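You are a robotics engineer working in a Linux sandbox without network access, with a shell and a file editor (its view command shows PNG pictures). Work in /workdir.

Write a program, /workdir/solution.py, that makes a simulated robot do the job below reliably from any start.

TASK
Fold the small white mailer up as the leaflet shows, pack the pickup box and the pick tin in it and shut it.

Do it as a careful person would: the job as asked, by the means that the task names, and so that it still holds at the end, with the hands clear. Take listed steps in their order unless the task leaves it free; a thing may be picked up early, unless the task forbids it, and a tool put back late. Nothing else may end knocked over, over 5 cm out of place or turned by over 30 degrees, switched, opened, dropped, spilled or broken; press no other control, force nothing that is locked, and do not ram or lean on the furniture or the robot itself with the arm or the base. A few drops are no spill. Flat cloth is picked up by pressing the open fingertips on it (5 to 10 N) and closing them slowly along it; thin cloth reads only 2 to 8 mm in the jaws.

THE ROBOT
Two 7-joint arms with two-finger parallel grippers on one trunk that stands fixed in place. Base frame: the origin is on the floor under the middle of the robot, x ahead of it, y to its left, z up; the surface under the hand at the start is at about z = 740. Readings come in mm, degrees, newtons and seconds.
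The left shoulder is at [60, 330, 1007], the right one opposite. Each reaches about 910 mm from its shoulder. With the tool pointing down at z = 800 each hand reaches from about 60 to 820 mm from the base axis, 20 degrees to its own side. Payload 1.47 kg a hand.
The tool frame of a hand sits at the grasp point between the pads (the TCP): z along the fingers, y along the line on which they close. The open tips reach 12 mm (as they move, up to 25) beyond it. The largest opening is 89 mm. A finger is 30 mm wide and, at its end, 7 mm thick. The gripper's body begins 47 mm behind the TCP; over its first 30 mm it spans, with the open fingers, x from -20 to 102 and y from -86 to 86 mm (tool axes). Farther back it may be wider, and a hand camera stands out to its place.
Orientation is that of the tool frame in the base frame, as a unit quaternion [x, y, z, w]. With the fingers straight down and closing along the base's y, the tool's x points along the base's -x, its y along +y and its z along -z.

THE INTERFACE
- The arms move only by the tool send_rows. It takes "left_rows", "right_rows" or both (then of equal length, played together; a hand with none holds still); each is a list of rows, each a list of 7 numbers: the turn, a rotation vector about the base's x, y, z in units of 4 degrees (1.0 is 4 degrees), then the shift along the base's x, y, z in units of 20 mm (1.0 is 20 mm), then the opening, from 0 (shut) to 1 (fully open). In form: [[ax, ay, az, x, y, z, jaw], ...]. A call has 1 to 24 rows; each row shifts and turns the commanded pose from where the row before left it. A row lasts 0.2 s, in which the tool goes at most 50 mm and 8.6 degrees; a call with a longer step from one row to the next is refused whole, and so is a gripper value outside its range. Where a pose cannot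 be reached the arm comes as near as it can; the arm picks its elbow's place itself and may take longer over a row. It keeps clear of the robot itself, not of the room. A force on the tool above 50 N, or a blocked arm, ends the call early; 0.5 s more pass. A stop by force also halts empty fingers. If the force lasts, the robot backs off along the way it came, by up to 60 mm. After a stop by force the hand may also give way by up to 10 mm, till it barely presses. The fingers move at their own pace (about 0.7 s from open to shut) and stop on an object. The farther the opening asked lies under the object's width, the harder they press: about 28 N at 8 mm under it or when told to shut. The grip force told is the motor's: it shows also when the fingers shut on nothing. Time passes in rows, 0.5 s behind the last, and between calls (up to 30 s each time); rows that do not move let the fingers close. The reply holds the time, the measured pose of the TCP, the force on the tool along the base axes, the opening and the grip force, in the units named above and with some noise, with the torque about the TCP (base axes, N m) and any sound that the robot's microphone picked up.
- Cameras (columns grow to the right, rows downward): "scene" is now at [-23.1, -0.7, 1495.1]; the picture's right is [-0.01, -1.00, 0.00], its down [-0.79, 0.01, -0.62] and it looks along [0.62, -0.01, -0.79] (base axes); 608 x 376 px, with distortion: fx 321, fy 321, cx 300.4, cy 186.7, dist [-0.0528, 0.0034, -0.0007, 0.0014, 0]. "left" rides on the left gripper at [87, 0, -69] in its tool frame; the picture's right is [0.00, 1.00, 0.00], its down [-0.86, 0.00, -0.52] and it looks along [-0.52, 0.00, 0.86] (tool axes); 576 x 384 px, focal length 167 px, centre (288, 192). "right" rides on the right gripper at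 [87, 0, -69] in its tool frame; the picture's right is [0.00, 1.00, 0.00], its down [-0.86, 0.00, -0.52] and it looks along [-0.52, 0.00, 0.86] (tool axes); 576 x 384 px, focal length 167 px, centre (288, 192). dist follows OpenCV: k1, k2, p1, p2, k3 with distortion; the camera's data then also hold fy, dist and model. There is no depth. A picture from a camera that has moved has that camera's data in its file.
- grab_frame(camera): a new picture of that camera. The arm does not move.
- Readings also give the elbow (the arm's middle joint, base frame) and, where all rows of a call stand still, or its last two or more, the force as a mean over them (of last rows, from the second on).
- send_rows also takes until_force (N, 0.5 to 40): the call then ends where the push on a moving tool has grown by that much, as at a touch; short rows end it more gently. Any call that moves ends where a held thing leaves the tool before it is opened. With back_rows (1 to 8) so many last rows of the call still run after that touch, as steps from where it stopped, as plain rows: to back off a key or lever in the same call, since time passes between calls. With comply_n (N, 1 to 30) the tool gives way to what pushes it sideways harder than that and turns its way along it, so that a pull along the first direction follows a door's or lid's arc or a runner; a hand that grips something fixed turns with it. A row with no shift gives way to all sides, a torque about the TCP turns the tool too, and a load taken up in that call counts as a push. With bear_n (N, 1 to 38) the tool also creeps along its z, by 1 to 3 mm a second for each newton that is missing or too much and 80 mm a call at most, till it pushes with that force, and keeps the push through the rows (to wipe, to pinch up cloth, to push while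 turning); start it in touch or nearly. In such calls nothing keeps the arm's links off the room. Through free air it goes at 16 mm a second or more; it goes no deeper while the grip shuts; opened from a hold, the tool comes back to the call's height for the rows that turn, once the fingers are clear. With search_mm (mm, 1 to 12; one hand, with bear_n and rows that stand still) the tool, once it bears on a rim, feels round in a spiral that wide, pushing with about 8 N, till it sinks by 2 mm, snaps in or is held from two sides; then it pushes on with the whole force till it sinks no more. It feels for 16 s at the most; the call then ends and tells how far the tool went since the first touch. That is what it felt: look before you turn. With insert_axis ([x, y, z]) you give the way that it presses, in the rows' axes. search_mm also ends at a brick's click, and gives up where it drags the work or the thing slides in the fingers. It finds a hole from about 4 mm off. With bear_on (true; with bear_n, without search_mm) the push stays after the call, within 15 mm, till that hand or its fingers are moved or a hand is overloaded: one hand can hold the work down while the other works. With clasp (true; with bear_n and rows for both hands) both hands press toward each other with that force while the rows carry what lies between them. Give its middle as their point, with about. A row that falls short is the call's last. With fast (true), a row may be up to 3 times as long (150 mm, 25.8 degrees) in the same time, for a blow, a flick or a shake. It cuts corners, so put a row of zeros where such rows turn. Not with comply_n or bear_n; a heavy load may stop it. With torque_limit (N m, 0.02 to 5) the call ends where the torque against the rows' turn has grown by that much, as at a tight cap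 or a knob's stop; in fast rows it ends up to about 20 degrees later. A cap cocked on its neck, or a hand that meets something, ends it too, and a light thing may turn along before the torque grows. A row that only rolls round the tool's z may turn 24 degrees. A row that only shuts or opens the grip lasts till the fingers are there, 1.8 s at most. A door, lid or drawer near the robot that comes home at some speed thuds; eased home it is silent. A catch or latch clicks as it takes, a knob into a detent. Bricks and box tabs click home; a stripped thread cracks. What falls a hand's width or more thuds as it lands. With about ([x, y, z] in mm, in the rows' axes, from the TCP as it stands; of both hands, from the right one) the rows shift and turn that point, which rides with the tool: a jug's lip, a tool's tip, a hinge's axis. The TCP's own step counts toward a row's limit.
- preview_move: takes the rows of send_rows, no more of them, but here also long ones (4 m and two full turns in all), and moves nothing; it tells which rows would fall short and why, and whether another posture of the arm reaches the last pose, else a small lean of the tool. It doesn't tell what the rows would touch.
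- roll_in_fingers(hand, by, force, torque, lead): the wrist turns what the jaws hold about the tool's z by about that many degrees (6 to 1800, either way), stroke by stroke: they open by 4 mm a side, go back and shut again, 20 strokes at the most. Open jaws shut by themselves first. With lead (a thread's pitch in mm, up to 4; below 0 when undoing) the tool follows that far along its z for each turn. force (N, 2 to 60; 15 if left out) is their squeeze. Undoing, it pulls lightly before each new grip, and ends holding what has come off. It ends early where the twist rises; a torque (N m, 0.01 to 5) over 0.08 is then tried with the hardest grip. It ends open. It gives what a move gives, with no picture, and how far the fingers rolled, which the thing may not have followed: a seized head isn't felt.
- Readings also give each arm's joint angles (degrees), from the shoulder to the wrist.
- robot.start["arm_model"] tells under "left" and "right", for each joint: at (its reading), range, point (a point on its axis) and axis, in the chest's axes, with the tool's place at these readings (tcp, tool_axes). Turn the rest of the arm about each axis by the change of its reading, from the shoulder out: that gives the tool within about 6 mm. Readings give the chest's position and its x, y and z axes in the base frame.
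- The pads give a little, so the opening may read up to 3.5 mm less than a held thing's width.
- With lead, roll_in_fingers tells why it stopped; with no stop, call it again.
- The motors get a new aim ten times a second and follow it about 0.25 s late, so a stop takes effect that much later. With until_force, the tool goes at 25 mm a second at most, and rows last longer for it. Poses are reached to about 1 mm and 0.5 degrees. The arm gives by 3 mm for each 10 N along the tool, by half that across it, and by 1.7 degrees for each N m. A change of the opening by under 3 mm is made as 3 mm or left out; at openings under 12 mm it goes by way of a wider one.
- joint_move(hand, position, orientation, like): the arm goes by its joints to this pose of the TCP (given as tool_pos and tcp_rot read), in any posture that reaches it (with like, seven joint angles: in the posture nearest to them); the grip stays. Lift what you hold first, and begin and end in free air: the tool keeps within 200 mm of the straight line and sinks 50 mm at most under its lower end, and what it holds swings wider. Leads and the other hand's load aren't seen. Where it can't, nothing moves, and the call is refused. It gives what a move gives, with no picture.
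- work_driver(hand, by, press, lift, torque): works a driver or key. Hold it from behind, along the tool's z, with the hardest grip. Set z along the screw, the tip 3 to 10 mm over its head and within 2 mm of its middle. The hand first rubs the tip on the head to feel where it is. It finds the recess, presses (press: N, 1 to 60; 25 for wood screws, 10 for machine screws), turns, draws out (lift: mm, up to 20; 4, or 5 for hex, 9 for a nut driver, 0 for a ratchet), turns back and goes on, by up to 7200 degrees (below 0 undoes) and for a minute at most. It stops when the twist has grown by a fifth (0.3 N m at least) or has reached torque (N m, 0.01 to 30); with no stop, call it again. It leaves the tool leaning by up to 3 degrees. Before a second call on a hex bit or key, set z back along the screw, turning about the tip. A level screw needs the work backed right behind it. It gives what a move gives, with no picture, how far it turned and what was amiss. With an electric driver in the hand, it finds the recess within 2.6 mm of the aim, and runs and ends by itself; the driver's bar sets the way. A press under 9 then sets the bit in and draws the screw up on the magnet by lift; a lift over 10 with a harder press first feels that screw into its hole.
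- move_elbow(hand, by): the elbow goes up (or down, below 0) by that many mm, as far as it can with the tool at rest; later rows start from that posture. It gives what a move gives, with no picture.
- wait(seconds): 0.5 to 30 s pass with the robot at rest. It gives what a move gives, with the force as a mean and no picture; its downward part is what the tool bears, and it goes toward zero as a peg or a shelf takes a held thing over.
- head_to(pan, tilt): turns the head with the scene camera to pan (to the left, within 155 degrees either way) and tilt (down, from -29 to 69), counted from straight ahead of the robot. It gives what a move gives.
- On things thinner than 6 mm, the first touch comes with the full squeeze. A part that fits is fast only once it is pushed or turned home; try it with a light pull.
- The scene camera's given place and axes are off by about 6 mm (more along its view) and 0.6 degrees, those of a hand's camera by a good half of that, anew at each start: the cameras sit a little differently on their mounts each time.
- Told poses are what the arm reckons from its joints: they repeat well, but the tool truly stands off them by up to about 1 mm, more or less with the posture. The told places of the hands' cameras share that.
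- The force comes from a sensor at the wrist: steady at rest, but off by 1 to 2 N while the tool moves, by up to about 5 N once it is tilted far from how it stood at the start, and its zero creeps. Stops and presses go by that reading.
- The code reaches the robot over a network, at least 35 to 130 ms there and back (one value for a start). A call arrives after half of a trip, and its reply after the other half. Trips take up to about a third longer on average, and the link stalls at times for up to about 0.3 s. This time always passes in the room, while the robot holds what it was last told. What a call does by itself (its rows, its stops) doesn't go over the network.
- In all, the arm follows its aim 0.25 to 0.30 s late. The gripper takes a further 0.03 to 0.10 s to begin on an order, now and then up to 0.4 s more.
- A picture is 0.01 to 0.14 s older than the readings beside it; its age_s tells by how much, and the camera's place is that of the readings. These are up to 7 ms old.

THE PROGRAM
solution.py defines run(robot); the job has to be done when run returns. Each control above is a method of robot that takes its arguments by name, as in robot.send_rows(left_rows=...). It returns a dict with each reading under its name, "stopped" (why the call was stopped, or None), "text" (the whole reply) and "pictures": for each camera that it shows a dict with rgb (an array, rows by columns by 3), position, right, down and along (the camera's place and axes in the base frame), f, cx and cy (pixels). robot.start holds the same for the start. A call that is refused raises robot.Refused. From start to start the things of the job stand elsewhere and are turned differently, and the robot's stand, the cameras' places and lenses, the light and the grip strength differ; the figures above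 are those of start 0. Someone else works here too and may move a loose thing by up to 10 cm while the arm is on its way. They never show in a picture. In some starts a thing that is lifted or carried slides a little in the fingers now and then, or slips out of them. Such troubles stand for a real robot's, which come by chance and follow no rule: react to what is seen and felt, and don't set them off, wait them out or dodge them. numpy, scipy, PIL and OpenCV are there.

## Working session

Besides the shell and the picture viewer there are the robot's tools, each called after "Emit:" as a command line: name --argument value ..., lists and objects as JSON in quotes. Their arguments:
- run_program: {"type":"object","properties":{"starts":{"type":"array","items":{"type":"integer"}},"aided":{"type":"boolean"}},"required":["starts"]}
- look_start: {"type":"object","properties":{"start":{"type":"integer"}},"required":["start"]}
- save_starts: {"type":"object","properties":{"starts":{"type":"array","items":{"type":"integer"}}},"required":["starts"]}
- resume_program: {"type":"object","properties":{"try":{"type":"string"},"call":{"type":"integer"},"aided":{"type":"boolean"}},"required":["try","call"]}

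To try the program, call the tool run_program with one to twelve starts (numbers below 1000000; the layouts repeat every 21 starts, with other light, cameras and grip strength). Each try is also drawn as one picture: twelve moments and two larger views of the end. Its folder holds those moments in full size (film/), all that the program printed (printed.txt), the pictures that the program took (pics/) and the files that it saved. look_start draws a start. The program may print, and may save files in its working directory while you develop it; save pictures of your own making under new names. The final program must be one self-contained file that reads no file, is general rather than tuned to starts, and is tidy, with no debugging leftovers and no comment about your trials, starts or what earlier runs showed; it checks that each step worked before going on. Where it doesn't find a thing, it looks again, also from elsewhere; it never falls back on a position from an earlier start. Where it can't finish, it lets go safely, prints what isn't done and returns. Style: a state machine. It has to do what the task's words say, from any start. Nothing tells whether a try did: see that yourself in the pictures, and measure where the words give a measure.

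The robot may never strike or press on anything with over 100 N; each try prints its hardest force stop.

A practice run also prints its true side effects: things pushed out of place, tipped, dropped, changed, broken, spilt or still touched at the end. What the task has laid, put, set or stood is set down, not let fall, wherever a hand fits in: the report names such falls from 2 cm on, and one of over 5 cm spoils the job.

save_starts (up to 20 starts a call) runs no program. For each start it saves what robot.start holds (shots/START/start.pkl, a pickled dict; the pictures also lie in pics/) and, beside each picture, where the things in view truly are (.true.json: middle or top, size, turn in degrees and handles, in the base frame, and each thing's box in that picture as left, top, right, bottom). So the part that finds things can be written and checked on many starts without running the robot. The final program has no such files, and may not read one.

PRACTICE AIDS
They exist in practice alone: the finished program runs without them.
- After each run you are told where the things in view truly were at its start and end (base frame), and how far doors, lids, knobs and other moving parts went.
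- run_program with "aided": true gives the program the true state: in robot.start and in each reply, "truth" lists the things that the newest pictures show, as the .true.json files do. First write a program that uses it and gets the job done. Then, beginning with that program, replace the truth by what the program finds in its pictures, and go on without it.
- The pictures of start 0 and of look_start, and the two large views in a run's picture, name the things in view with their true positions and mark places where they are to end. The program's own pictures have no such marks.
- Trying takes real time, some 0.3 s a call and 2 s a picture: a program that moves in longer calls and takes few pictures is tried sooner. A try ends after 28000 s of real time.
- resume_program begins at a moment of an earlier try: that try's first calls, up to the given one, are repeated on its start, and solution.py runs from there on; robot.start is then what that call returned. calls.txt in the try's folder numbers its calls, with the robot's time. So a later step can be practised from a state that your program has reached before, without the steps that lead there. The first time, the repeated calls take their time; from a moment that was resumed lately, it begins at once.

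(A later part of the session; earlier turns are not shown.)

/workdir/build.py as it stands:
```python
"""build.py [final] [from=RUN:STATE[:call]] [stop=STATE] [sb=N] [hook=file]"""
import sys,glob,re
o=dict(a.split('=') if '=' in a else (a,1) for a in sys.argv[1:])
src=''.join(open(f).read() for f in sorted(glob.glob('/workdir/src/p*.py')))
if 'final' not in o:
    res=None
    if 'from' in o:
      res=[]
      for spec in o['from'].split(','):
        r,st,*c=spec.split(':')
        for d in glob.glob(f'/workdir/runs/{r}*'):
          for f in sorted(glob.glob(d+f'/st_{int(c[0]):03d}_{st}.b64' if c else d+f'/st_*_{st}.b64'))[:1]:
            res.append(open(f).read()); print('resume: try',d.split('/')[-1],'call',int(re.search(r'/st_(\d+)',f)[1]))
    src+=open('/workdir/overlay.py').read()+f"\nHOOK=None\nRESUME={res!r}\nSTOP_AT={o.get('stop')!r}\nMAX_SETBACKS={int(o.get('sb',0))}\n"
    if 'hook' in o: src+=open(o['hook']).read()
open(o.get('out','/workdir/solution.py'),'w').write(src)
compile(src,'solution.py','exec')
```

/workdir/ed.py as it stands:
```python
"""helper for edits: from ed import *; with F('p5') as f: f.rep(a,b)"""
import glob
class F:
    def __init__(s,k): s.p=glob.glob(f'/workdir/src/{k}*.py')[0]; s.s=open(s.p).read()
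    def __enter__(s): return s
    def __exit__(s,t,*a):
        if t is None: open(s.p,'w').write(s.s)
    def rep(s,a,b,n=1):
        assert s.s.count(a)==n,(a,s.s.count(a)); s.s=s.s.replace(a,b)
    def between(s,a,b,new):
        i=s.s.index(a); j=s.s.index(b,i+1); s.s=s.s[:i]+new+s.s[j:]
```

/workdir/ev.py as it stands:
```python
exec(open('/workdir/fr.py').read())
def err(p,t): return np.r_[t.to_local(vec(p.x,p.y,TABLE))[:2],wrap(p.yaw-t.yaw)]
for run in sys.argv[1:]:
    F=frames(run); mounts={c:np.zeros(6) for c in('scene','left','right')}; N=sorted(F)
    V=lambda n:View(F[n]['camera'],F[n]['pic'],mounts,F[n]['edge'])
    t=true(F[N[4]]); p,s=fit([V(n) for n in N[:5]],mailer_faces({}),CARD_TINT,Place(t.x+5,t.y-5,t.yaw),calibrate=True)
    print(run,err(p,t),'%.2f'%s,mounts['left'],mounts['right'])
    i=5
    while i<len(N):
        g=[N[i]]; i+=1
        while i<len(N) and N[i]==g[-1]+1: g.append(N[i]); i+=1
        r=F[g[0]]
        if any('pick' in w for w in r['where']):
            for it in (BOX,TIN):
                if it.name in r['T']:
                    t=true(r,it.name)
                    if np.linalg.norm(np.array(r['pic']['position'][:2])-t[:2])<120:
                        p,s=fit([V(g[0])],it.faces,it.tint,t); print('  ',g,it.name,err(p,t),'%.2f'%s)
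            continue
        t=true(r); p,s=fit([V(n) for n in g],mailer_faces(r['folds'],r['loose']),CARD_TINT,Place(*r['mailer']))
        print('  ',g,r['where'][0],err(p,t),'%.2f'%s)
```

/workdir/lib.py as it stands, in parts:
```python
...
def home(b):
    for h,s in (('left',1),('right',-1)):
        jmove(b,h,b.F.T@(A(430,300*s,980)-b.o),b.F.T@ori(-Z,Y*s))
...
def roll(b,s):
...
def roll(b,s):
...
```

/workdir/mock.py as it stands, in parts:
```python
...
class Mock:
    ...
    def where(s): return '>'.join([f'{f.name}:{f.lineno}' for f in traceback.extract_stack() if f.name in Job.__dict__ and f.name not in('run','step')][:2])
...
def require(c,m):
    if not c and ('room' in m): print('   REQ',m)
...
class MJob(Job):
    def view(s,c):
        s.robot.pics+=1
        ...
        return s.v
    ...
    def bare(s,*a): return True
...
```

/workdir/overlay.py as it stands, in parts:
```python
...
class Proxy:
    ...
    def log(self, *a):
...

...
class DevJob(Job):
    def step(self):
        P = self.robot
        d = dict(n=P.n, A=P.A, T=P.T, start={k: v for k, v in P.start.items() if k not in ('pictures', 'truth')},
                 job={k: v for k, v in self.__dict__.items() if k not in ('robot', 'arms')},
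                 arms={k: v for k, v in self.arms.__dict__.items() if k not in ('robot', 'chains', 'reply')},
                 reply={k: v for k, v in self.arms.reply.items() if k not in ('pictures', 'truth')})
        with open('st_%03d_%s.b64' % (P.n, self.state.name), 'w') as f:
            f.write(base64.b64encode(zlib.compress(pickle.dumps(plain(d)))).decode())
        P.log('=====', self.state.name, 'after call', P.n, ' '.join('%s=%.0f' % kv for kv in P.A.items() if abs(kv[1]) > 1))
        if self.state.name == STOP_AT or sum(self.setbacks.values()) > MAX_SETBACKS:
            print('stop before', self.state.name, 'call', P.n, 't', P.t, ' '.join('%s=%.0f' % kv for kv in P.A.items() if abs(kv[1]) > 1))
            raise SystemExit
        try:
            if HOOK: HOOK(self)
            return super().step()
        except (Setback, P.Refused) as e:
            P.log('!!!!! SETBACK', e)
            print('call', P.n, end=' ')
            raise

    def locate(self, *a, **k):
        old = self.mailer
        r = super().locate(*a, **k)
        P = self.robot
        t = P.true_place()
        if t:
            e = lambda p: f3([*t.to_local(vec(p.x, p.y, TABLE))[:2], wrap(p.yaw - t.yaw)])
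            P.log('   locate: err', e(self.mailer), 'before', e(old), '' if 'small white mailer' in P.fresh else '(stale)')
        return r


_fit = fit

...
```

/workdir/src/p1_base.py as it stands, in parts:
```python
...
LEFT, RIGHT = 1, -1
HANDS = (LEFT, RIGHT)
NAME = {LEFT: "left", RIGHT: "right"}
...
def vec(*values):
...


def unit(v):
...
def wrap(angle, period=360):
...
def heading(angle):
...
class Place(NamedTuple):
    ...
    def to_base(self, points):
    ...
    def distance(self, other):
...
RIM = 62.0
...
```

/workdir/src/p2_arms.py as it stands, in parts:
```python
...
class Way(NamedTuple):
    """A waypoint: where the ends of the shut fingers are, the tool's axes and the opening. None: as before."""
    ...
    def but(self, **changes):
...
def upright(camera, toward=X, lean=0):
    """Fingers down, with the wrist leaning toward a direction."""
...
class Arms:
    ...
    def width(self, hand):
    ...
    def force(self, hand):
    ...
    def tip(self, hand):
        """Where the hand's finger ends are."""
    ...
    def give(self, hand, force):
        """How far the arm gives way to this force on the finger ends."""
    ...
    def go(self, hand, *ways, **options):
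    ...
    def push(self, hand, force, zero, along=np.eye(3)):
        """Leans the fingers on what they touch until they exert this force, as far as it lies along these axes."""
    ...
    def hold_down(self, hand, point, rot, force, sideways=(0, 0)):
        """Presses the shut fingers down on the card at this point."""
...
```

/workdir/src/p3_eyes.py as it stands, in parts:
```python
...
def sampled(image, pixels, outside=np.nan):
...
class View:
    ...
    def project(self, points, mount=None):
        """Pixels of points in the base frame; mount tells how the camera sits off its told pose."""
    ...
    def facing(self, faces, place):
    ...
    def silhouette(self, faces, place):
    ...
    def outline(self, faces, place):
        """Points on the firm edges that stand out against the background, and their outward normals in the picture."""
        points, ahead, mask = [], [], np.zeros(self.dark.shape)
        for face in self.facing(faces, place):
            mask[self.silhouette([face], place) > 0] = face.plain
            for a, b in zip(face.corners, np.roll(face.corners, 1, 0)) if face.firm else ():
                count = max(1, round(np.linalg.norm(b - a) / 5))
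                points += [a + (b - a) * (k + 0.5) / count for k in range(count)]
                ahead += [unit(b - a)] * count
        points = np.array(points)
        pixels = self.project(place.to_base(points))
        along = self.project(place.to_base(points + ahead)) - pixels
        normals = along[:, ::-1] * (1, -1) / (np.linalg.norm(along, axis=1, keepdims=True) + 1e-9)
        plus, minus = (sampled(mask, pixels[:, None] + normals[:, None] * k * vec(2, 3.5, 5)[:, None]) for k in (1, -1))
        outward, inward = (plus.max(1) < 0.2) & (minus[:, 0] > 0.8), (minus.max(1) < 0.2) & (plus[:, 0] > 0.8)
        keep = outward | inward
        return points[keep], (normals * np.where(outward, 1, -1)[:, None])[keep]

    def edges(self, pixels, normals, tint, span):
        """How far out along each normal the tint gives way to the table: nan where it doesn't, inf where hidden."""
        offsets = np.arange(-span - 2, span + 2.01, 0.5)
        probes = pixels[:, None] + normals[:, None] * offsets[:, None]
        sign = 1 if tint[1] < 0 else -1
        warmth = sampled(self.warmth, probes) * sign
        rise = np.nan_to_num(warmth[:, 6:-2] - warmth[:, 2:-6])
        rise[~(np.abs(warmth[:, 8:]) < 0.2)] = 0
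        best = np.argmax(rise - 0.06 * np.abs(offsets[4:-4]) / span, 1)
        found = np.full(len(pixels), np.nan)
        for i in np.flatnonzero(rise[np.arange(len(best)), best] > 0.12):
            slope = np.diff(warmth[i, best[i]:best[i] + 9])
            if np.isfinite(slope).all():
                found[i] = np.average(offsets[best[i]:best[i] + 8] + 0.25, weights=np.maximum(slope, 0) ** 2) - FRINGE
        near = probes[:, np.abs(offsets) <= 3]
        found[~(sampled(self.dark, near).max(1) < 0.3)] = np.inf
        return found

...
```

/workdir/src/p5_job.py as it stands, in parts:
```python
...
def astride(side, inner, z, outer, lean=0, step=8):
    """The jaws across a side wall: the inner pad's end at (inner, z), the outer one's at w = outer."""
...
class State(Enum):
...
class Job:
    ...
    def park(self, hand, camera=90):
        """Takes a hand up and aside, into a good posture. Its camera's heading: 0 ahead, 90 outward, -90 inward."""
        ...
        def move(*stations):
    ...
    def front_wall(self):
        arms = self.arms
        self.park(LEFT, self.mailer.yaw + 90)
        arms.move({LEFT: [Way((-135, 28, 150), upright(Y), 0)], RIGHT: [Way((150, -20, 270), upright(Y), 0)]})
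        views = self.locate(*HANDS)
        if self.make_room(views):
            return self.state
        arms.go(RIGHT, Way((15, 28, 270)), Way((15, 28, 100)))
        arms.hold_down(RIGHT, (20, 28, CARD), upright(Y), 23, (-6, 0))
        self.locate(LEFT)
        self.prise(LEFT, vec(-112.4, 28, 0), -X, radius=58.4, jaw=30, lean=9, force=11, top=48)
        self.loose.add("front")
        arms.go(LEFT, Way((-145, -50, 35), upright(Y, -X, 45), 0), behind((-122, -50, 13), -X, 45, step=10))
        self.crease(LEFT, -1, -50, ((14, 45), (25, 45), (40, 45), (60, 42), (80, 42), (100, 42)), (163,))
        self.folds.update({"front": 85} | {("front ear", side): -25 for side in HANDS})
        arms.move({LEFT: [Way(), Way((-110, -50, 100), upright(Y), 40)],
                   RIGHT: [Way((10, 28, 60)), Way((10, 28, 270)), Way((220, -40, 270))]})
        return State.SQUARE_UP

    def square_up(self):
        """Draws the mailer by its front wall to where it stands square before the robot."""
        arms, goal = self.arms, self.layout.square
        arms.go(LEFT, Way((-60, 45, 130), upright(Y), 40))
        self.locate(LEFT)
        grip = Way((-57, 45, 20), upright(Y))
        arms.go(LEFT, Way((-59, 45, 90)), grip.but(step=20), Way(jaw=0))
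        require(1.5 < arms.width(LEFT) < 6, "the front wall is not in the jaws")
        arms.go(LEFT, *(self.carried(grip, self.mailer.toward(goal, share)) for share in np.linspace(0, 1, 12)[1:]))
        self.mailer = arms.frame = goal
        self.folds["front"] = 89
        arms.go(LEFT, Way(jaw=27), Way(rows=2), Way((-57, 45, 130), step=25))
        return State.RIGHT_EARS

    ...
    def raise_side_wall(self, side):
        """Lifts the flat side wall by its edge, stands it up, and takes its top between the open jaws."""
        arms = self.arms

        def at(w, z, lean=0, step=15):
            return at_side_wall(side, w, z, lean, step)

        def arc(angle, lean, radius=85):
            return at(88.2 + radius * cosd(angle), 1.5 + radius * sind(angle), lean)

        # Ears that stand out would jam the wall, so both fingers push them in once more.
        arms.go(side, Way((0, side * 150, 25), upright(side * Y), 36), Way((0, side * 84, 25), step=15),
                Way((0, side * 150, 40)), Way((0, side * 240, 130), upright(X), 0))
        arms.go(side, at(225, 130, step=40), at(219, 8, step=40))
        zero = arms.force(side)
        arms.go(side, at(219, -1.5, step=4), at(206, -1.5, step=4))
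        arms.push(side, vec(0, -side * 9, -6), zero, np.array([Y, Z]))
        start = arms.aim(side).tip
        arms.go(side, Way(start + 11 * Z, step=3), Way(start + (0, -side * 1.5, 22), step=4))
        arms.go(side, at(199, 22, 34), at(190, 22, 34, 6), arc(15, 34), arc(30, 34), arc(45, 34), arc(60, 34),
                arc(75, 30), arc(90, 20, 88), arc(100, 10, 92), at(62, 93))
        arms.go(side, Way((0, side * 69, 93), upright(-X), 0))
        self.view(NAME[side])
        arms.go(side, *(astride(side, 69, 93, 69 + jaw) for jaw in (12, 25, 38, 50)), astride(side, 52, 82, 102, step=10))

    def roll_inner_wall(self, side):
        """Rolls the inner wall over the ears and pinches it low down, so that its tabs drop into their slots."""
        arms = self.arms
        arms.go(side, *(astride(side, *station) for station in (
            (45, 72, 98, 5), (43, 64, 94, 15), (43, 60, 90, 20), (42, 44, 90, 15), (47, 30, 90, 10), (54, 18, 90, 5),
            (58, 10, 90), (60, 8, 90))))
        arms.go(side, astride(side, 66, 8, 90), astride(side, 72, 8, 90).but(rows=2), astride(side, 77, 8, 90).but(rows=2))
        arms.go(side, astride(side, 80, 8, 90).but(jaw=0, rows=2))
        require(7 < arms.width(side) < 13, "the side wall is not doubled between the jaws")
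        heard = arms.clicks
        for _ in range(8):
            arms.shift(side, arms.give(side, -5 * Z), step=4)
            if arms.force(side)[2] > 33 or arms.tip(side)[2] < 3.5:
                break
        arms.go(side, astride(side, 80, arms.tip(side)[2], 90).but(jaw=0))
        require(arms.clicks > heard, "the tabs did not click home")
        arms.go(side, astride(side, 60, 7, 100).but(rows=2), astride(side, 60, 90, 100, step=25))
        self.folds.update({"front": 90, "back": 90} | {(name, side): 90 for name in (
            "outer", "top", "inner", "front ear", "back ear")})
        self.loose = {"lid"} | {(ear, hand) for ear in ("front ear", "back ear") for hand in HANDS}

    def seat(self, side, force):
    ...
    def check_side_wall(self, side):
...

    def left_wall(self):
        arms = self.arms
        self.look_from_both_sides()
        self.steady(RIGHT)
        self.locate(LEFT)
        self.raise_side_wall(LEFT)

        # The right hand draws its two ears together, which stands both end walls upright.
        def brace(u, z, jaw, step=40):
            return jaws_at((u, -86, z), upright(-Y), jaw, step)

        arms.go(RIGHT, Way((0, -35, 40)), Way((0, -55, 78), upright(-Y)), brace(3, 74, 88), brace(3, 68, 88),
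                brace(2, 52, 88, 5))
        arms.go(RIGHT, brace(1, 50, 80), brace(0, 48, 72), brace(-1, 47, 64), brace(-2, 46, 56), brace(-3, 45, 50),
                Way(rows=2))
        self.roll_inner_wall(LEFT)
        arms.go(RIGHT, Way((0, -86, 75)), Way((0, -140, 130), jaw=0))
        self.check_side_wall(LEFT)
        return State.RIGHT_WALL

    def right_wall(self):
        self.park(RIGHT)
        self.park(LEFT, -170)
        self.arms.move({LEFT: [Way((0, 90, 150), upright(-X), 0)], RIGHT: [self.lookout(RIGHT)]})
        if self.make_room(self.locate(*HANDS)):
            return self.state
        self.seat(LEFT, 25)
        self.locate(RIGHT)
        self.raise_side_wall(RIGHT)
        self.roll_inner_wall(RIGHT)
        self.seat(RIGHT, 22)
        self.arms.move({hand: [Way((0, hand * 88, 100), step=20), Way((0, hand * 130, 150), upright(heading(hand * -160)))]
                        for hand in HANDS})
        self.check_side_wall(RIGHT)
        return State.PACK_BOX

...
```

View /workdir/v/a.png

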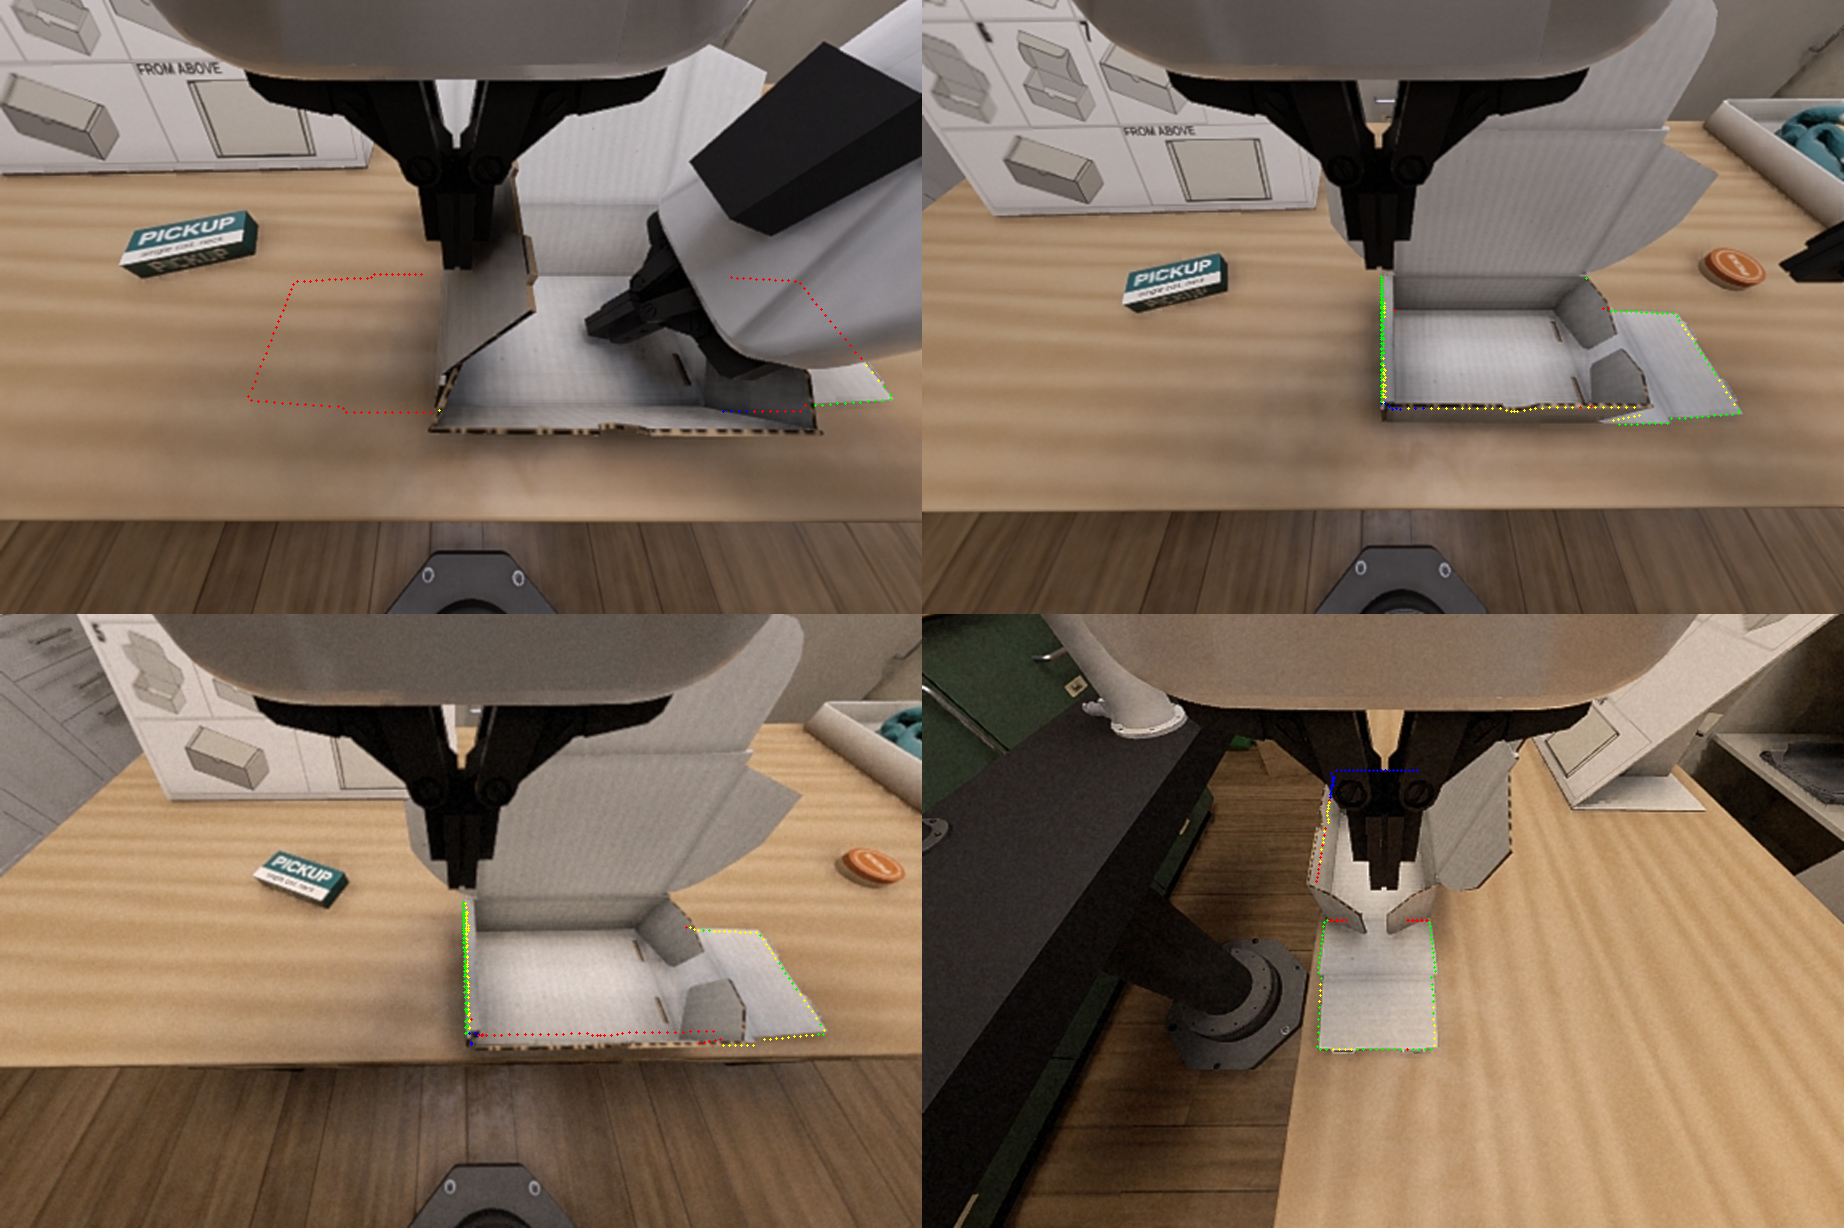

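```bash
cd /workdir && cat > cmp.py <<'E'
import sys,re
for a,b in zip(open(sys.argv[1]),open(sys.argv[2])):
    print(re.sub(r'\s+',' ',a)[:70].ljust(70), '' if a==b else re.sub(r'\s+',' ',b[b.rfind('['):]))
E
python3 cmp.py /tmp/ev_old.txt /tmp/ev_new.txt; grep -o "fw=[0-9.]* \|bw=[0-9.]* " runs/040*/printed.txt | sort | uniq -c
```

```text
048_start0 [ 0.7 0.3 -0.5] 0.98 [ 1.2 1.9 -1.4 -0.2 0. -0.1] [-2.6 -2. 
 [11, 12] turn_blank:1072 [ 0.8 0.2 -0.5] 0.98                         
 [14, 15] turn_blank:1086 [ 1.6 0.7 -0.4] 0.89                         
 [19, 20] turn_blank:1095 [ 0.4 -0.5 -0.6] 0.91                        
 [22, 23] lift_lid:1113 [ 0.6 0.4 -0.5] 0.97                           
 [30] lift_lid:1116 [ 0.3 0.8 -0.6] 0.99                               
 [48, 49] front_wall:1151 [-0.1 -0.2 -0. ] 0.89                        
 [54] front_wall:1156 [ 0.3 -0.4 0.1] 0.99                             
 [66, 67] square_up:1170 [0.5 0.7 0.4] 0.76                            [-5.6 -0.9 -1.6] 0.56 
 [76, 77] ears:1193 [ 0. 0.2 -0.3] 0.89                                
 [83] ears:1195 [ 0.3 0.3 -0. ] 0.81                                   
 [89] ears:1204 [ 0.7 -0. -0.1] 0.92                                   [ 0.7 -0. -0.1] 0.60 
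 [95, 96] ears:1193 [ 1.1 -0.8 -0.1] 0.91                              [ 1.1 -0.8 -0.1] 0.71 
 [103] ears:1195 [ 1. -0.8 -0.1] 0.86                                  
 [109] ears:1204 [ 1. -1.7 -0.2] 0.88                                  [ 0.9 -1.8 -0.2] 0.57 
 [115, 116] left_wall:1253 [ 0.6 -0.1 -0.2] 0.94                       [ 0.6 -0.5 -0.2] 0.60 
 [123] left_wall:1255 [ 1.2 -0.7 0. ] 0.90                             [ 1. -0.8 -0.1] 0.57 
 [141] left_wall:1268 [ 1.6 -3.4 -0.4] 0.67                            [-7.4 -3.6 2.4] 0.40 
 [149, 150, 151] left_wall:1253 [-6.5 -0.7 1.9] 0.38                   [-7.6 0.3 2.1] 0.51 
048_start16 [ 0.3 -1.2 0.2] 0.95 [ 3.8 -1.7 8.7 0.3 -0.3 0.3] [-3.2 0. 
 [11, 12] turn_blank:1072 [ 0.3 -1.2 0.2] 0.93                         
 [18] pickup box [-2.1 -0.4 -0.2] 0.83                                 
 [20] pickup box [-1.5 0.1 -1.2] 0.64                                  
 [29, 30] turn_blank:1072 [ 0.1 -0.9 0.1] 0.98                         
 [32, 33] turn_blank:1086 [ 0.2 -2.1 0.2] 0.85                         
 [37, 38] turn_blank:1095 [ 0.2 -1.2 0.3] 0.88                         [ 0.2 -1.2 0.3] 0.89 
 [40, 41] lift_lid:1113 [ 0.7 -1. 0.4] 0.96                            
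 [48] lift_lid:1116 [ 0.8 -1. 0.4] 0.99                                
 [66, 67] front_wall:1151 [-0.1 -1.6 0.1] 0.91                         [-0.1 -1.6 0.2] 0.90 
 [74] front_wall:1156 [ 0.1 -1.9 0.4] 0.87                             
 [86, 87] square_up:1170 [-5.1 -1.3 -1.6] 0.53                         [-5.2 -0.8 -1.6] 0.48 
 [96, 97] ears:1193 [-0.3 -0.7 -0.1] 0.83                              
 [104] ears:1195 [-0.6 -0.4 -0. ] 0.80                                 
 [111] ears:1204 [ 0.4 -0.2 -0. ] 0.88                                 [ 0.5 -0.2 -0. ] 0.58 
 [117, 118] ears:1193 [ 0. -0.8 0. ] 0.88                              [ 0. -0.8 0. ] 0.70 
 [125] ears:1195 [ 0.5 -1. 0.2] 0.77                                   [ 0.5 -1.1 0.2] 0.77 
 [132] ears:1204 [ 0.6 -1.8 -0. ] 0.86                                 [ 0.6 -1.8 0. ] 0.56 
 [138, 139] left_wall:1253 [ 0.7 -1.6 -0.2] 0.88                       [ 0.7 -1.6 -0.2] 0.58 
 [145] left_wall:1255 [ 0.9 -1.9 -0. ] 0.83                            [ 0.8 -1.9 -0.1] 0.54 
 [162, 163] left_wall:1268 [ 0.8 -3.8 0.1] 0.46                        [-8.3 -2.9 3. ] 0.44 
 [171, 172, 173] left_wall:1253 [-7.8 -1.7 2.7] 0.37                   [-8.2 -1.5 2.8] 0.49 
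 [180, 181] left_wall:1255 [-7.3 -1.7 2.7] 0.21                        [-8.1 -2. 2.7] 0.46 
048_start9 [ 0.8 0.7 -0.1] 0.98 [-1.6 -0.9 -0.3 -0. 0.3 -0.4] [ 0.4 0. 
 [11, 12] turn_blank:1072 [ 0.6 0.7 -0.1] 0.97                         
 [18] pickup box [ 1.5 0.3 -1.1] 0.66                                  
 [20] pickup box [ 1.9 0.7 -1.8] 0.58                                  
 [29, 30] turn_blank:1072 [ 0.8 0.4 -0. ] 1.00                         
 [32, 33] turn_blank:1086 [ 1.1 0.6 -0. ] 0.93                         
 [37, 38] turn_blank:1095 [ 0. 0.7 -0.5] 0.91                          
 [40, 41] lift_lid:1113 [-0.4 1.2 -0.6] 0.98                           
 [48] lift_lid:1116 [-0.7 0.7 -0.5] 0.98                               
 [67, 68] front_wall:1151 [-0.8 0.8 -0.9] 0.99                         
 [75] front_wall:1156 [-0.5 0.7 -0.8] 0.99                             
 [87] square_up:1170 [-9.9 -1.2 -3.7] 0.60                             [-9.3 -1. -3.5] 0.66 
 [96, 97] ears:1193 [ 1.6 0.1 -0. ] 0.88                               
 [104] ears:1195 [ 1.6 -0.2 -0. ] 0.87                                 
 [111] ears:1204 [ 0.7 -0.1 0. ] 0.89                                  [ 0.7 -0. 0. ] 0.58 
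 [117, 118] ears:1193 [0.6 0.1 0. ] 0.87                               [0.6 0.1 0. ] 0.68 
 [125] ears:1195 [ 0.9 0.2 -0.2] 0.83                                  
 [132] ears:1204 [ 0.8 0.1 -0.3] 0.89                                  [ 0.9 0.1 -0.3] 0.62 
 [138, 139] left_wall:1253 [ 1.1 0. -0.1] 0.91                         [ 1.1 0.2 -0.1] 0.63 
 [145] left_wall:1255 [ 0.8 0.4 -0.3] 0.84                             [ 0.8 0.5 -0.3] 0.55 
 [162] left_wall:1268 [ 5.7 2. -0.4] 0.66                              [-4.3 2.8 2.1] 0.60 
 [168, 169] right_wall:1275 [ 2.4 1.4 -0.2] 0.73                       [-4.8 0.9 2.3] 0.55 
 [175, 176] right_wall:1278 [-0.2 0.6 1.4] 0.61                        [0.6 0.5 1.1] 0.57 
 [194, 195, 196] right_wall:1275 [-1.2 1.8 0.9] 0.55                   [-0.7 2.1 0.6] 0.66 
 [200, 201] right_wall:1278 [-1.1 3.1 1.7] 0.53                        [0.5 4.4 0.8] 0.48 
      1 bw=89.0 
      1 bw=90.7 
      1 fw=89.1 
      1 fw=89.4 
```

```bash
cd /workdir && python3 - <<'E'
from ed import *
with F('p3') as f:
    f.between('''        """Points on the firm edges that stand out''','''    def edges(self''','''        """Points on the firm edges where the thing's tint ends, and the normals in the picture that point out of it."""
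        points, ahead, plain, mask = [], [], [], np.zeros(self.dark.shape)
        for face in self.facing(faces, place):
            mask[self.silhouette([face], place) > 0] = 1 if face.plain else -1
            for a, b in zip(face.corners, np.roll(face.corners, 1, 0)) if face.firm else ():
                count = max(1, round(np.linalg.norm(b - a) / 5))
                points += [a + (b - a) * (k + 0.5) / count for k in range(count)]
                ahead += [unit(b - a)] * count
                plain += [face.plain] * count
        points = np.array(points)
        pixels = self.project(place.to_base(points))
        along = self.project(place.to_base(points + ahead)) - pixels
        normals = along[:, ::-1] * (1, -1) / (np.linalg.norm(along, axis=1, keepdims=True) + 1e-9)
        plus, minus = (sampled(mask, pixels[:, None] + normals[:, None] * k * vec(2, 3.5, 5)[:, None]) for k in (1, -1))
        outward, inward = ((inside[:, 0] > 0.8) & np.where(plain, np.abs(outside).max(1) < 0.2, outside[:, 0] < -0.8)
                           for inside, outside in ((minus, plus), (plus, minus)))
        keep = outward | inward
        return points[keep], (normals * np.where(outward, 1, -1)[:, None])[keep]

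''')
E
python3 ev.py 048_start0 048_start16 048_start9 > /tmp/ev_new.txt 2>&1; python3 cmp.py /tmp/ev_old.txt /tmp/ev_new.txt | grep '\].*\].*\[.*\]' | grep -v ^048; python3 ev.py 2>/dev/null; python3 vf.py 048_start9 87 048_start16 86
```

```text
 [66, 67] square_up:1170 [0.5 0.7 0.4] 0.76                            [-0. 0.5 0.2] 0.67 
 [89] ears:1204 [ 0.7 -0. -0.1] 0.92                                   [ 0.7 -0. -0.1] 0.91 
 [109] ears:1204 [ 1. -1.7 -0.2] 0.88                                  [ 0.9 -1.7 -0.2] 0.88 
 [115, 116] left_wall:1253 [ 0.6 -0.1 -0.2] 0.94                       [ 0.6 -0.1 -0.2] 0.93 
 [123] left_wall:1255 [ 1.2 -0.7 0. ] 0.90                             [ 1.1 -0.7 -0. ] 0.90 
 [141] left_wall:1268 [ 1.6 -3.4 -0.4] 0.67                            [-7.4 -4. 2.4] 0.40 
 [149, 150, 151] left_wall:1253 [-6.5 -0.7 1.9] 0.38                   [-7.7 0.1 2.1] 0.54 
 [37, 38] turn_blank:1095 [ 0.2 -1.2 0.3] 0.88                         [ 0.2 -1.2 0.3] 0.89 
 [66, 67] front_wall:1151 [-0.1 -1.6 0.1] 0.91                         [-0.1 -1.6 0.2] 0.90 
 [86, 87] square_up:1170 [-5.1 -1.3 -1.6] 0.53                         [-5.6 -0.4 -1.7] 0.44 
 [111] ears:1204 [ 0.4 -0.2 -0. ] 0.88                                 [ 0.5 -0.2 -0. ] 0.88 
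 [125] ears:1195 [ 0.5 -1. 0.2] 0.77                                   [ 0.5 -1.1 0.2] 0.77 
 [132] ears:1204 [ 0.6 -1.8 -0. ] 0.86                                 [ 0.6 -1.8 0. ] 0.86 
 [145] left_wall:1255 [ 0.9 -1.9 -0. ] 0.83                            [ 0.8 -1.9 -0.1] 0.83 
 [162, 163] left_wall:1268 [ 0.8 -3.8 0.1] 0.46                        [-8.4 -3. 3.1] 0.50 
 [171, 172, 173] left_wall:1253 [-7.8 -1.7 2.7] 0.37                   [-8.2 -1.5 2.8] 0.52 
 [180, 181] left_wall:1255 [-7.3 -1.7 2.7] 0.21                        [-8.4 -1.7 2.8] 0.47 
 [111] ears:1204 [ 0.7 -0.1 0. ] 0.89                                  [ 0.8 -0.1 -0. ] 0.89 
 [162] left_wall:1268 [ 5.7 2. -0.4] 0.66                              [-4.4 3. 2.3] 0.48 
 [168, 169] right_wall:1275 [ 2.4 1.4 -0.2] 0.73                       [-4.9 0.6 2.3] 0.53 
 [175, 176] right_wall:1278 [-0.2 0.6 1.4] 0.61                        [0.4 0.7 1.1] 0.61 
 [194, 195, 196] right_wall:1275 [-1.2 1.8 0.9] 0.55                   [-0.7 1.9 0.6] 0.65 
 [200, 201] right_wall:1278 [-1.1 3.1 1.7] 0.53                        [0.6 4.8 0.8] 0.51 
```

View /workdir/v/a.png

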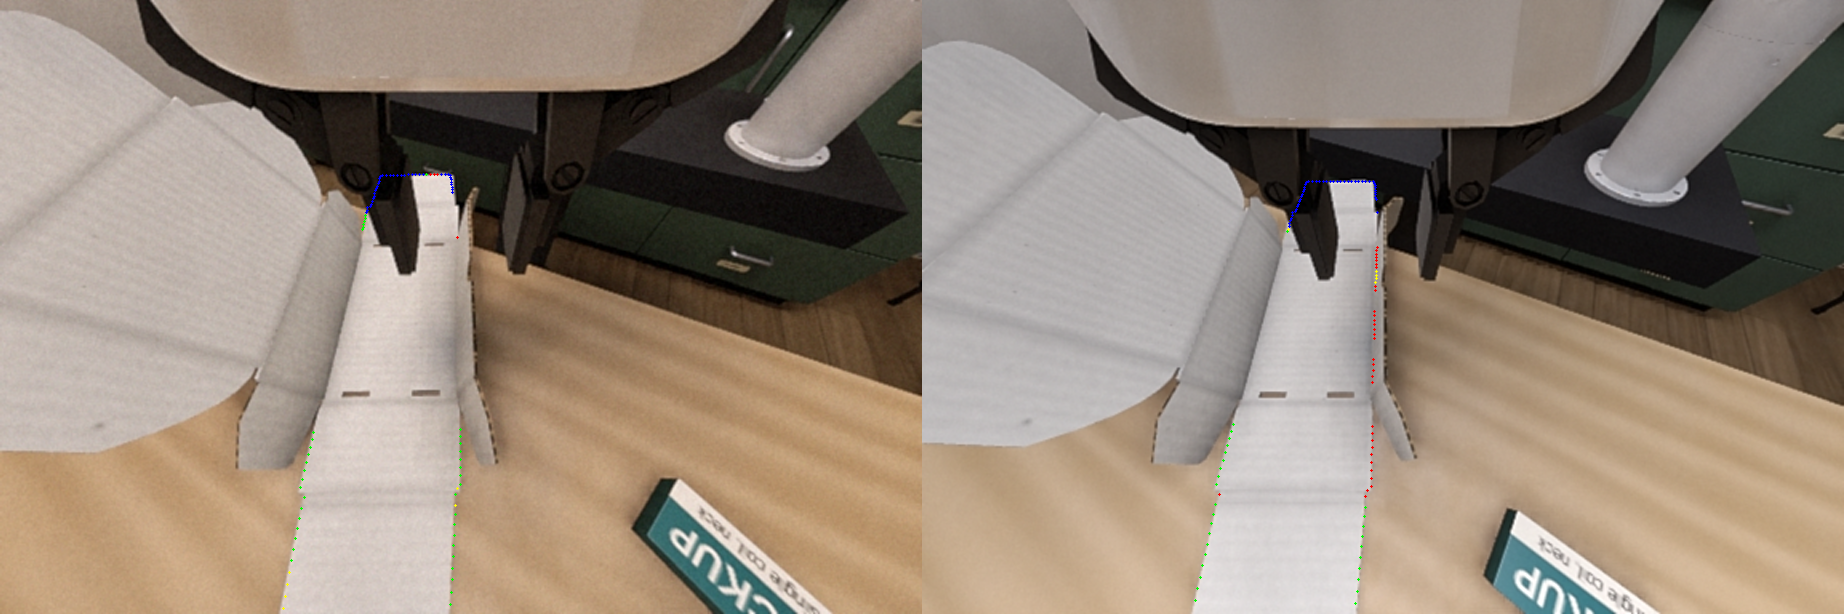

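```bash
cd /workdir && python3 - <<'E'
from ed import *
with F('p5') as f:
    f.rep('''        arms.go(LEFT, Way((-60, 45, 130), upright(Y), 40))
        self.locate(LEFT)
''','''        arms.move({LEFT: [Way((-110, 45, 150), upright(Y), 40)], RIGHT: [Way((150, -120, 270), upright(Y), 0)]})
        self.locate(*HANDS)
''')
    f.rep("Way((10, 28, 270)), Way((220, -40, 270))]})","Way((10, 28, 270))]})")
    f.rep('''        self.view(NAME[side])
''','''        self.folds["outer", side] = 90
        self.loose.add(("outer", side))
        require(self.bare([self.view(NAME[side])], {("outer", side): 0}), "the side wall has not come up")
''')
    f.between('''        arms.go(side, astride(side, 80, 8, 90).but(jaw=0, rows=2))''','''    def left_wall(self):''','''        heard, zero = arms.clicks, arms.force(side) * (0, 0, 0)
        for _ in range(2):
            arms.go(side, astride(side, 80, 8, 90).but(jaw=0, rows=2))
            require(7 < arms.width(side) < 13, "the side wall is not doubled between the jaws")
            arms.push(side, -27 * Z, zero)
            arms.go(side, Way(arms.tip(side) - arms.give(side, 4 * Z), step=6))
            if arms.clicks > heard:
                break
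            arms.go(side, Way(jaw=14, rows=2))
        arms.go(side, astride(side, 60, 7, 100).but(rows=2), astride(side, 60, 90, 100, step=25))
        self.seat(side)
        require(arms.clicks > heard, "the tabs did not click home")
        self.folds.update({"front": 89, "back": 89} | {(name, side): 90 for name in (
            "outer", "top", "inner", "front ear", "back ear")})
        self.loose -= {("outer", side)}

    def seat(self, side):
        """Presses on the top of a side wall, which drives its tabs home."""
        rot = upright(-X, side * Y, 15)
        self.arms.go(side, Way((0, side * 80, 100), rot, 0))
        self.arms.hold_down(side, (0, side * 80, RIM), rot, 25, (0, -side * 3))

''')
    f.rep('''        arms.go(RIGHT, Way((0, -86, 75)), Way((0, -140, 130), jaw=0))
        self.check_side_wall(LEFT)
''','''        arms.move({LEFT: [Way((0, 86, 100), step=20)], RIGHT: [Way((0, -86, 75)), Way((0, -140, 130), jaw=0)]})
''')
    f.rep("self.seat(LEFT, 25)","self.seat(LEFT)")
    f.rep('''        self.seat(RIGHT, 22)
''','''        self.loose = {"lid"}
''')
    f.rep('''        self.check_side_wall(RIGHT)
''','')
s=open('overlay.py').read()
s=s.replace('''        r = super().locate(*a, **k)
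        P = self.robot
''','''        P = self.robot
        try:
            r = super().locate(*a, **k)
        except Setback:
            if not TRUTH: raise
            P.log('   locate FAILED')
            r = [self.view(NAME[h]) for h in a]
''').replace('''else '(stale)')
''','''else '(stale)')
            if TRUTH and (t.distance(self.mailer) > 3 or abs(wrap(t.yaw - self.mailer.yaw)) > 1.5):
                self.mailer = self.arms.frame = t
                P.log('   locate REPLACED')
''')
open('overlay.py','w').write(s)
s=open('build.py').read()
s=s.replace("MAX_SETBACKS=","TRUTH={'truth' in o}\\nMAX_SETBACKS=")
open('build.py','w').write(s)
E
cat > h3.py <<'E'

def HOOK(self):
    if self.state is State.PACK_BOX:
        a=self.arms
        for hand in HANDS: self.park(hand,-90)
        for u,w,z,cam in ((0,125,130,-90),(10,110,130,-135),(0,140,130,-160),(0,170,150,0)):
            a.move({h:[Way((u,h*w,z),upright(heading(h*cam)),0)] for h in HANDS})
            self.view('left'); self.view('right')
        self.view('scene')
E
python3 build.py from=048:LEFT_WALL truth hook=h3.py; python3 mock.py 0 9 | cut -c1-200
```

```text
resume: try 048_start16 call 132
resume: try 048_start9 call 132
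resume: try 048_start0 call 109
The mailer is folded, packed and shut.
start 0 edge 392 turned [502  15 -65] square [500. -15.   0.] t 530 calls 259 pics 47
      front_wall:1167>crease:957 arms close (10-gap) 37
      front_wall:1167>crease:960 arms close (10-gap) 44
      front_wall:1167>crease:962 arms close (10-gap) 30
      ears:1204 right jump 29
      ears:1207 right jump 38
      ears:1204 left jump 39
      ears:1207 left jump 43
      right_wall:1292>park:919 left reach 33
      shut_lid:1398 left reach 599
      shut_lid:1398 arms close (10-gap) 28
      shut_lid:1401 left reach 555
      shut_lid:1401 arms close (10-gap) 27
      shut_lid:1402 left reach 211
      shut_lid:1402 arms close (10-gap) 29
      shut_lid:1409 left reach 679
      shut_lid:1409 arms close (10-gap) 16
      shut_lid:1411 left reach 666
      shut_lid:1412 left reach 550
      shut_lid:1412 arms close (10-gap) 31
      shut_lid:1416>park:919 left reach 642
   moved pickup box in TURN_BLANK to [ 607.  292. -111.]
The mailer is folded, packed and shut.
start 9 edge 424 turned [534  30 -65] square [500.   0.   0.] t 561 calls 273 pics 51
      front_wall:1164>prise:944 arms close (10-gap) 0
      front_wall:1167>crease:957 arms close (10-gap) 39
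      front_wall:1167>crease:960 arms close (10-gap) 47
      front_wall:1167>crease:962 arms close (10-gap) 32
      ears:1204 left jump 42
      ears:1207 left jump 56
      shut_lid:1398 left reach 608
      shut_lid:1398 arms close (10-gap) 33
      shut_lid:1401 left reach 564
      shut_lid:1401 arms close (10-gap) 34
      shut_lid:1402 left reach 245
      shut_lid:1402 arms close (10-gap) 31
      shut_lid:1409 left reach 693
      shut_lid:1409 arms close (10-gap) 29
      shut_lid:1411 left reach 679
      shut_lid:1412 left reach 556
      shut_lid:1412 arms close (10-gap) 39
      shut_lid:1416>park:919 left reach 643
```

Emit:
resume_program --try "048_start0" --call 109 --aided true

```text
start 0: the program ran to its end; ended at 308 s after 76 calls; force stops 0; side effects: none; picture: runs/053_start0/film.png
truly, at the start (base frame, mm): small white mailer middle [568.0, -66.0, 741.0], turned -94.0 degrees; pickup box middle [579.0, 262.0, 749.0], turned -73.0 degrees; small white mailer inside top [572.0, -66.0, 743.0], turned -94.0 degrees; pick tin middle [594.0, -343.0, 748.0], turned -3.0 degrees; small white mailer right inner wall middle [555.0, -248.0, 741.0], turned to 0.0 degrees (shut 90.0, open 0.0); small white mailer right wall top middle [557.0, -216.0, 741.0], turned to 0.0 degrees (shut 90.0, open 0.0); small white mailer right outer wall middle [560.0, -183.0, 741.0], turned to -0.0 degrees (shut 90.0, open 0.0); small white mailer right front ear middle [478.0, -168.0, 741.0], turned to -0.0 degrees (shut 90.0, open 0.0); small white mailer right back ear middle [642.0, -180.0, 741.0], turned to 0.0 degrees (shut 90.0, open 0.0); small white mailer front wall middle [485.0, -59.0, 741.0], turned to 0.0 degrees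 (shut 90.0, open 0.0); small white mailer right lid wing middle [726.0, -176.0, 741.0], turned to 0.0 degrees (shut 90.0, open 0.0); small white mailer back wall middle [652.0, -72.0, 741.0], turned to -0.0 degrees (shut 90.0, open 0.0); small white mailer lid middle [733.0, -78.0, 741.0], turned to -0.0 degrees (shut 90.0, open 0.0); lamp jewel middle [448.0, -230.0, 585.0], turned -90.0 degrees; small white mailer left front ear middle [494.0, 49.0, 741.0], turned to -0.0 degrees (shut 90.0, open 0.0); amplifier chassis middle [520.0, 455.0, 624.0], turned -90.0 degrees
truly, at the end (base frame, mm): small white mailer middle [494.0, -13.0, 741.0], turned -88.0 degrees; pickup box middle [579.0, 262.0, 749.0], turned -73.0 degrees; small white mailer inside top [498.0, -13.0, 743.0], turned -88.0 degrees; pick tin middle [594.0, -343.0, 748.0], turned -3.0 degrees; small white mailer left lid wing middle [561.0, 88.0, 851.0], turned to 0.1 degrees (shut 90.0, open 0.0); small white mailer left wall top middle [490.0, 72.0, 800.0], turned to 93.7 degrees (shut 90.0, open 0.0); small white mailer right lid wing middle [570.0, -109.0, 851.0], turned to -1.4 degrees (shut 90.0, open 0.0); small white mailer lid middle [565.0, -10.0, 851.0], turned to -15.9 degrees (shut 90.0, open 0.0); small white mailer left inner wall middle [490.0, 68.0, 771.0], turned to 85.6 degrees (shut 90.0, open 0.0); small white mailer left outer wall middle [490.0, 75.0, 771.0], turned to 89.5 degrees (shut 90.0, open 0.0); small white mailer tuck flap middle [588.0, -9.0, 925.0], turned to -0.7 degrees (shut 90.0, open 0.0); small white mailer front wall middle [440.0, -16.0, 771.0], turned to 90.7 degrees (shut 90.0, open 0.0); small white mailer back wall middle [548.0, -11.0, 771.0],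 turned to 88.7 degrees (shut 90.0, open 0.0); small white mailer right front ear middle [467.0, -104.0, 769.0], turned to 78.7 degrees (shut 90.0, open 0.0); small white mailer right back ear middle [529.0, -102.0, 770.0], turned to 76.6 degrees (shut 90.0, open 0.0); small white mailer right outer wall middle [499.0, -131.0, 742.0], turned to 0.6 degrees (shut 90.0, open 0.0)
truly, parts that move: small white mailer right inner wall turns from 90 (shut) to 0 (open) degrees: 0 at the start, 0 to 8 on the way, 8 at the end; small white mailer right wall top turns from 90 (shut) to 0 (open) degrees: 0 at the start, -0.6 to 8.3 on the way, -0.6 at the end; small white mailer right outer wall turns from 90 (shut) to 0 (open) degrees: -0 at the start, -0 to 1.8 on the way, 0.6 at the end; small white mailer right front ear turns from 90 (shut) to 0 (open) degrees: -0 at the start, -0 to 79.9 on the way, 78.7 at the end; small white mailer right back ear turns from 90 (shut) to 0 (open) degrees: 0 at the start, 0 to 77.3 on the way, 76.6 at the end; small white mailer front wall turns from 90 (shut) to 0 (open) degrees: 0 at the start, 0 to 91.3 on the way, 90.7 at the end; small white mailer right lid wing turns from 90 (shut) to 0 (open) degrees: 0 at the start, -1.5 to 0 on the way, -1.4 at the end; small white mailer back wall turns from 90 (shut) to 0 (open) degrees: -0 at the start, -0 to 90.7 on the way, 88.7 at the end
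call 183 RIGHT_WALL: the side wall has not come up
stop before RIGHT_WALL call 185 t 308.2 L=-16 B=89 F=91 lbe=90 rbe=77 rfe=79 lfe=90 li=86 lt=94 lo=90 rw=-2 ri=8
end t 308.2 calls 185 T=-1 L=-16 B=89 F=91 lbe=90 rbe=77 rfe=79 lfe=90 li=86 lt=94 lo=90 rw=-2 ri=8 rt=-1 ro=1
```

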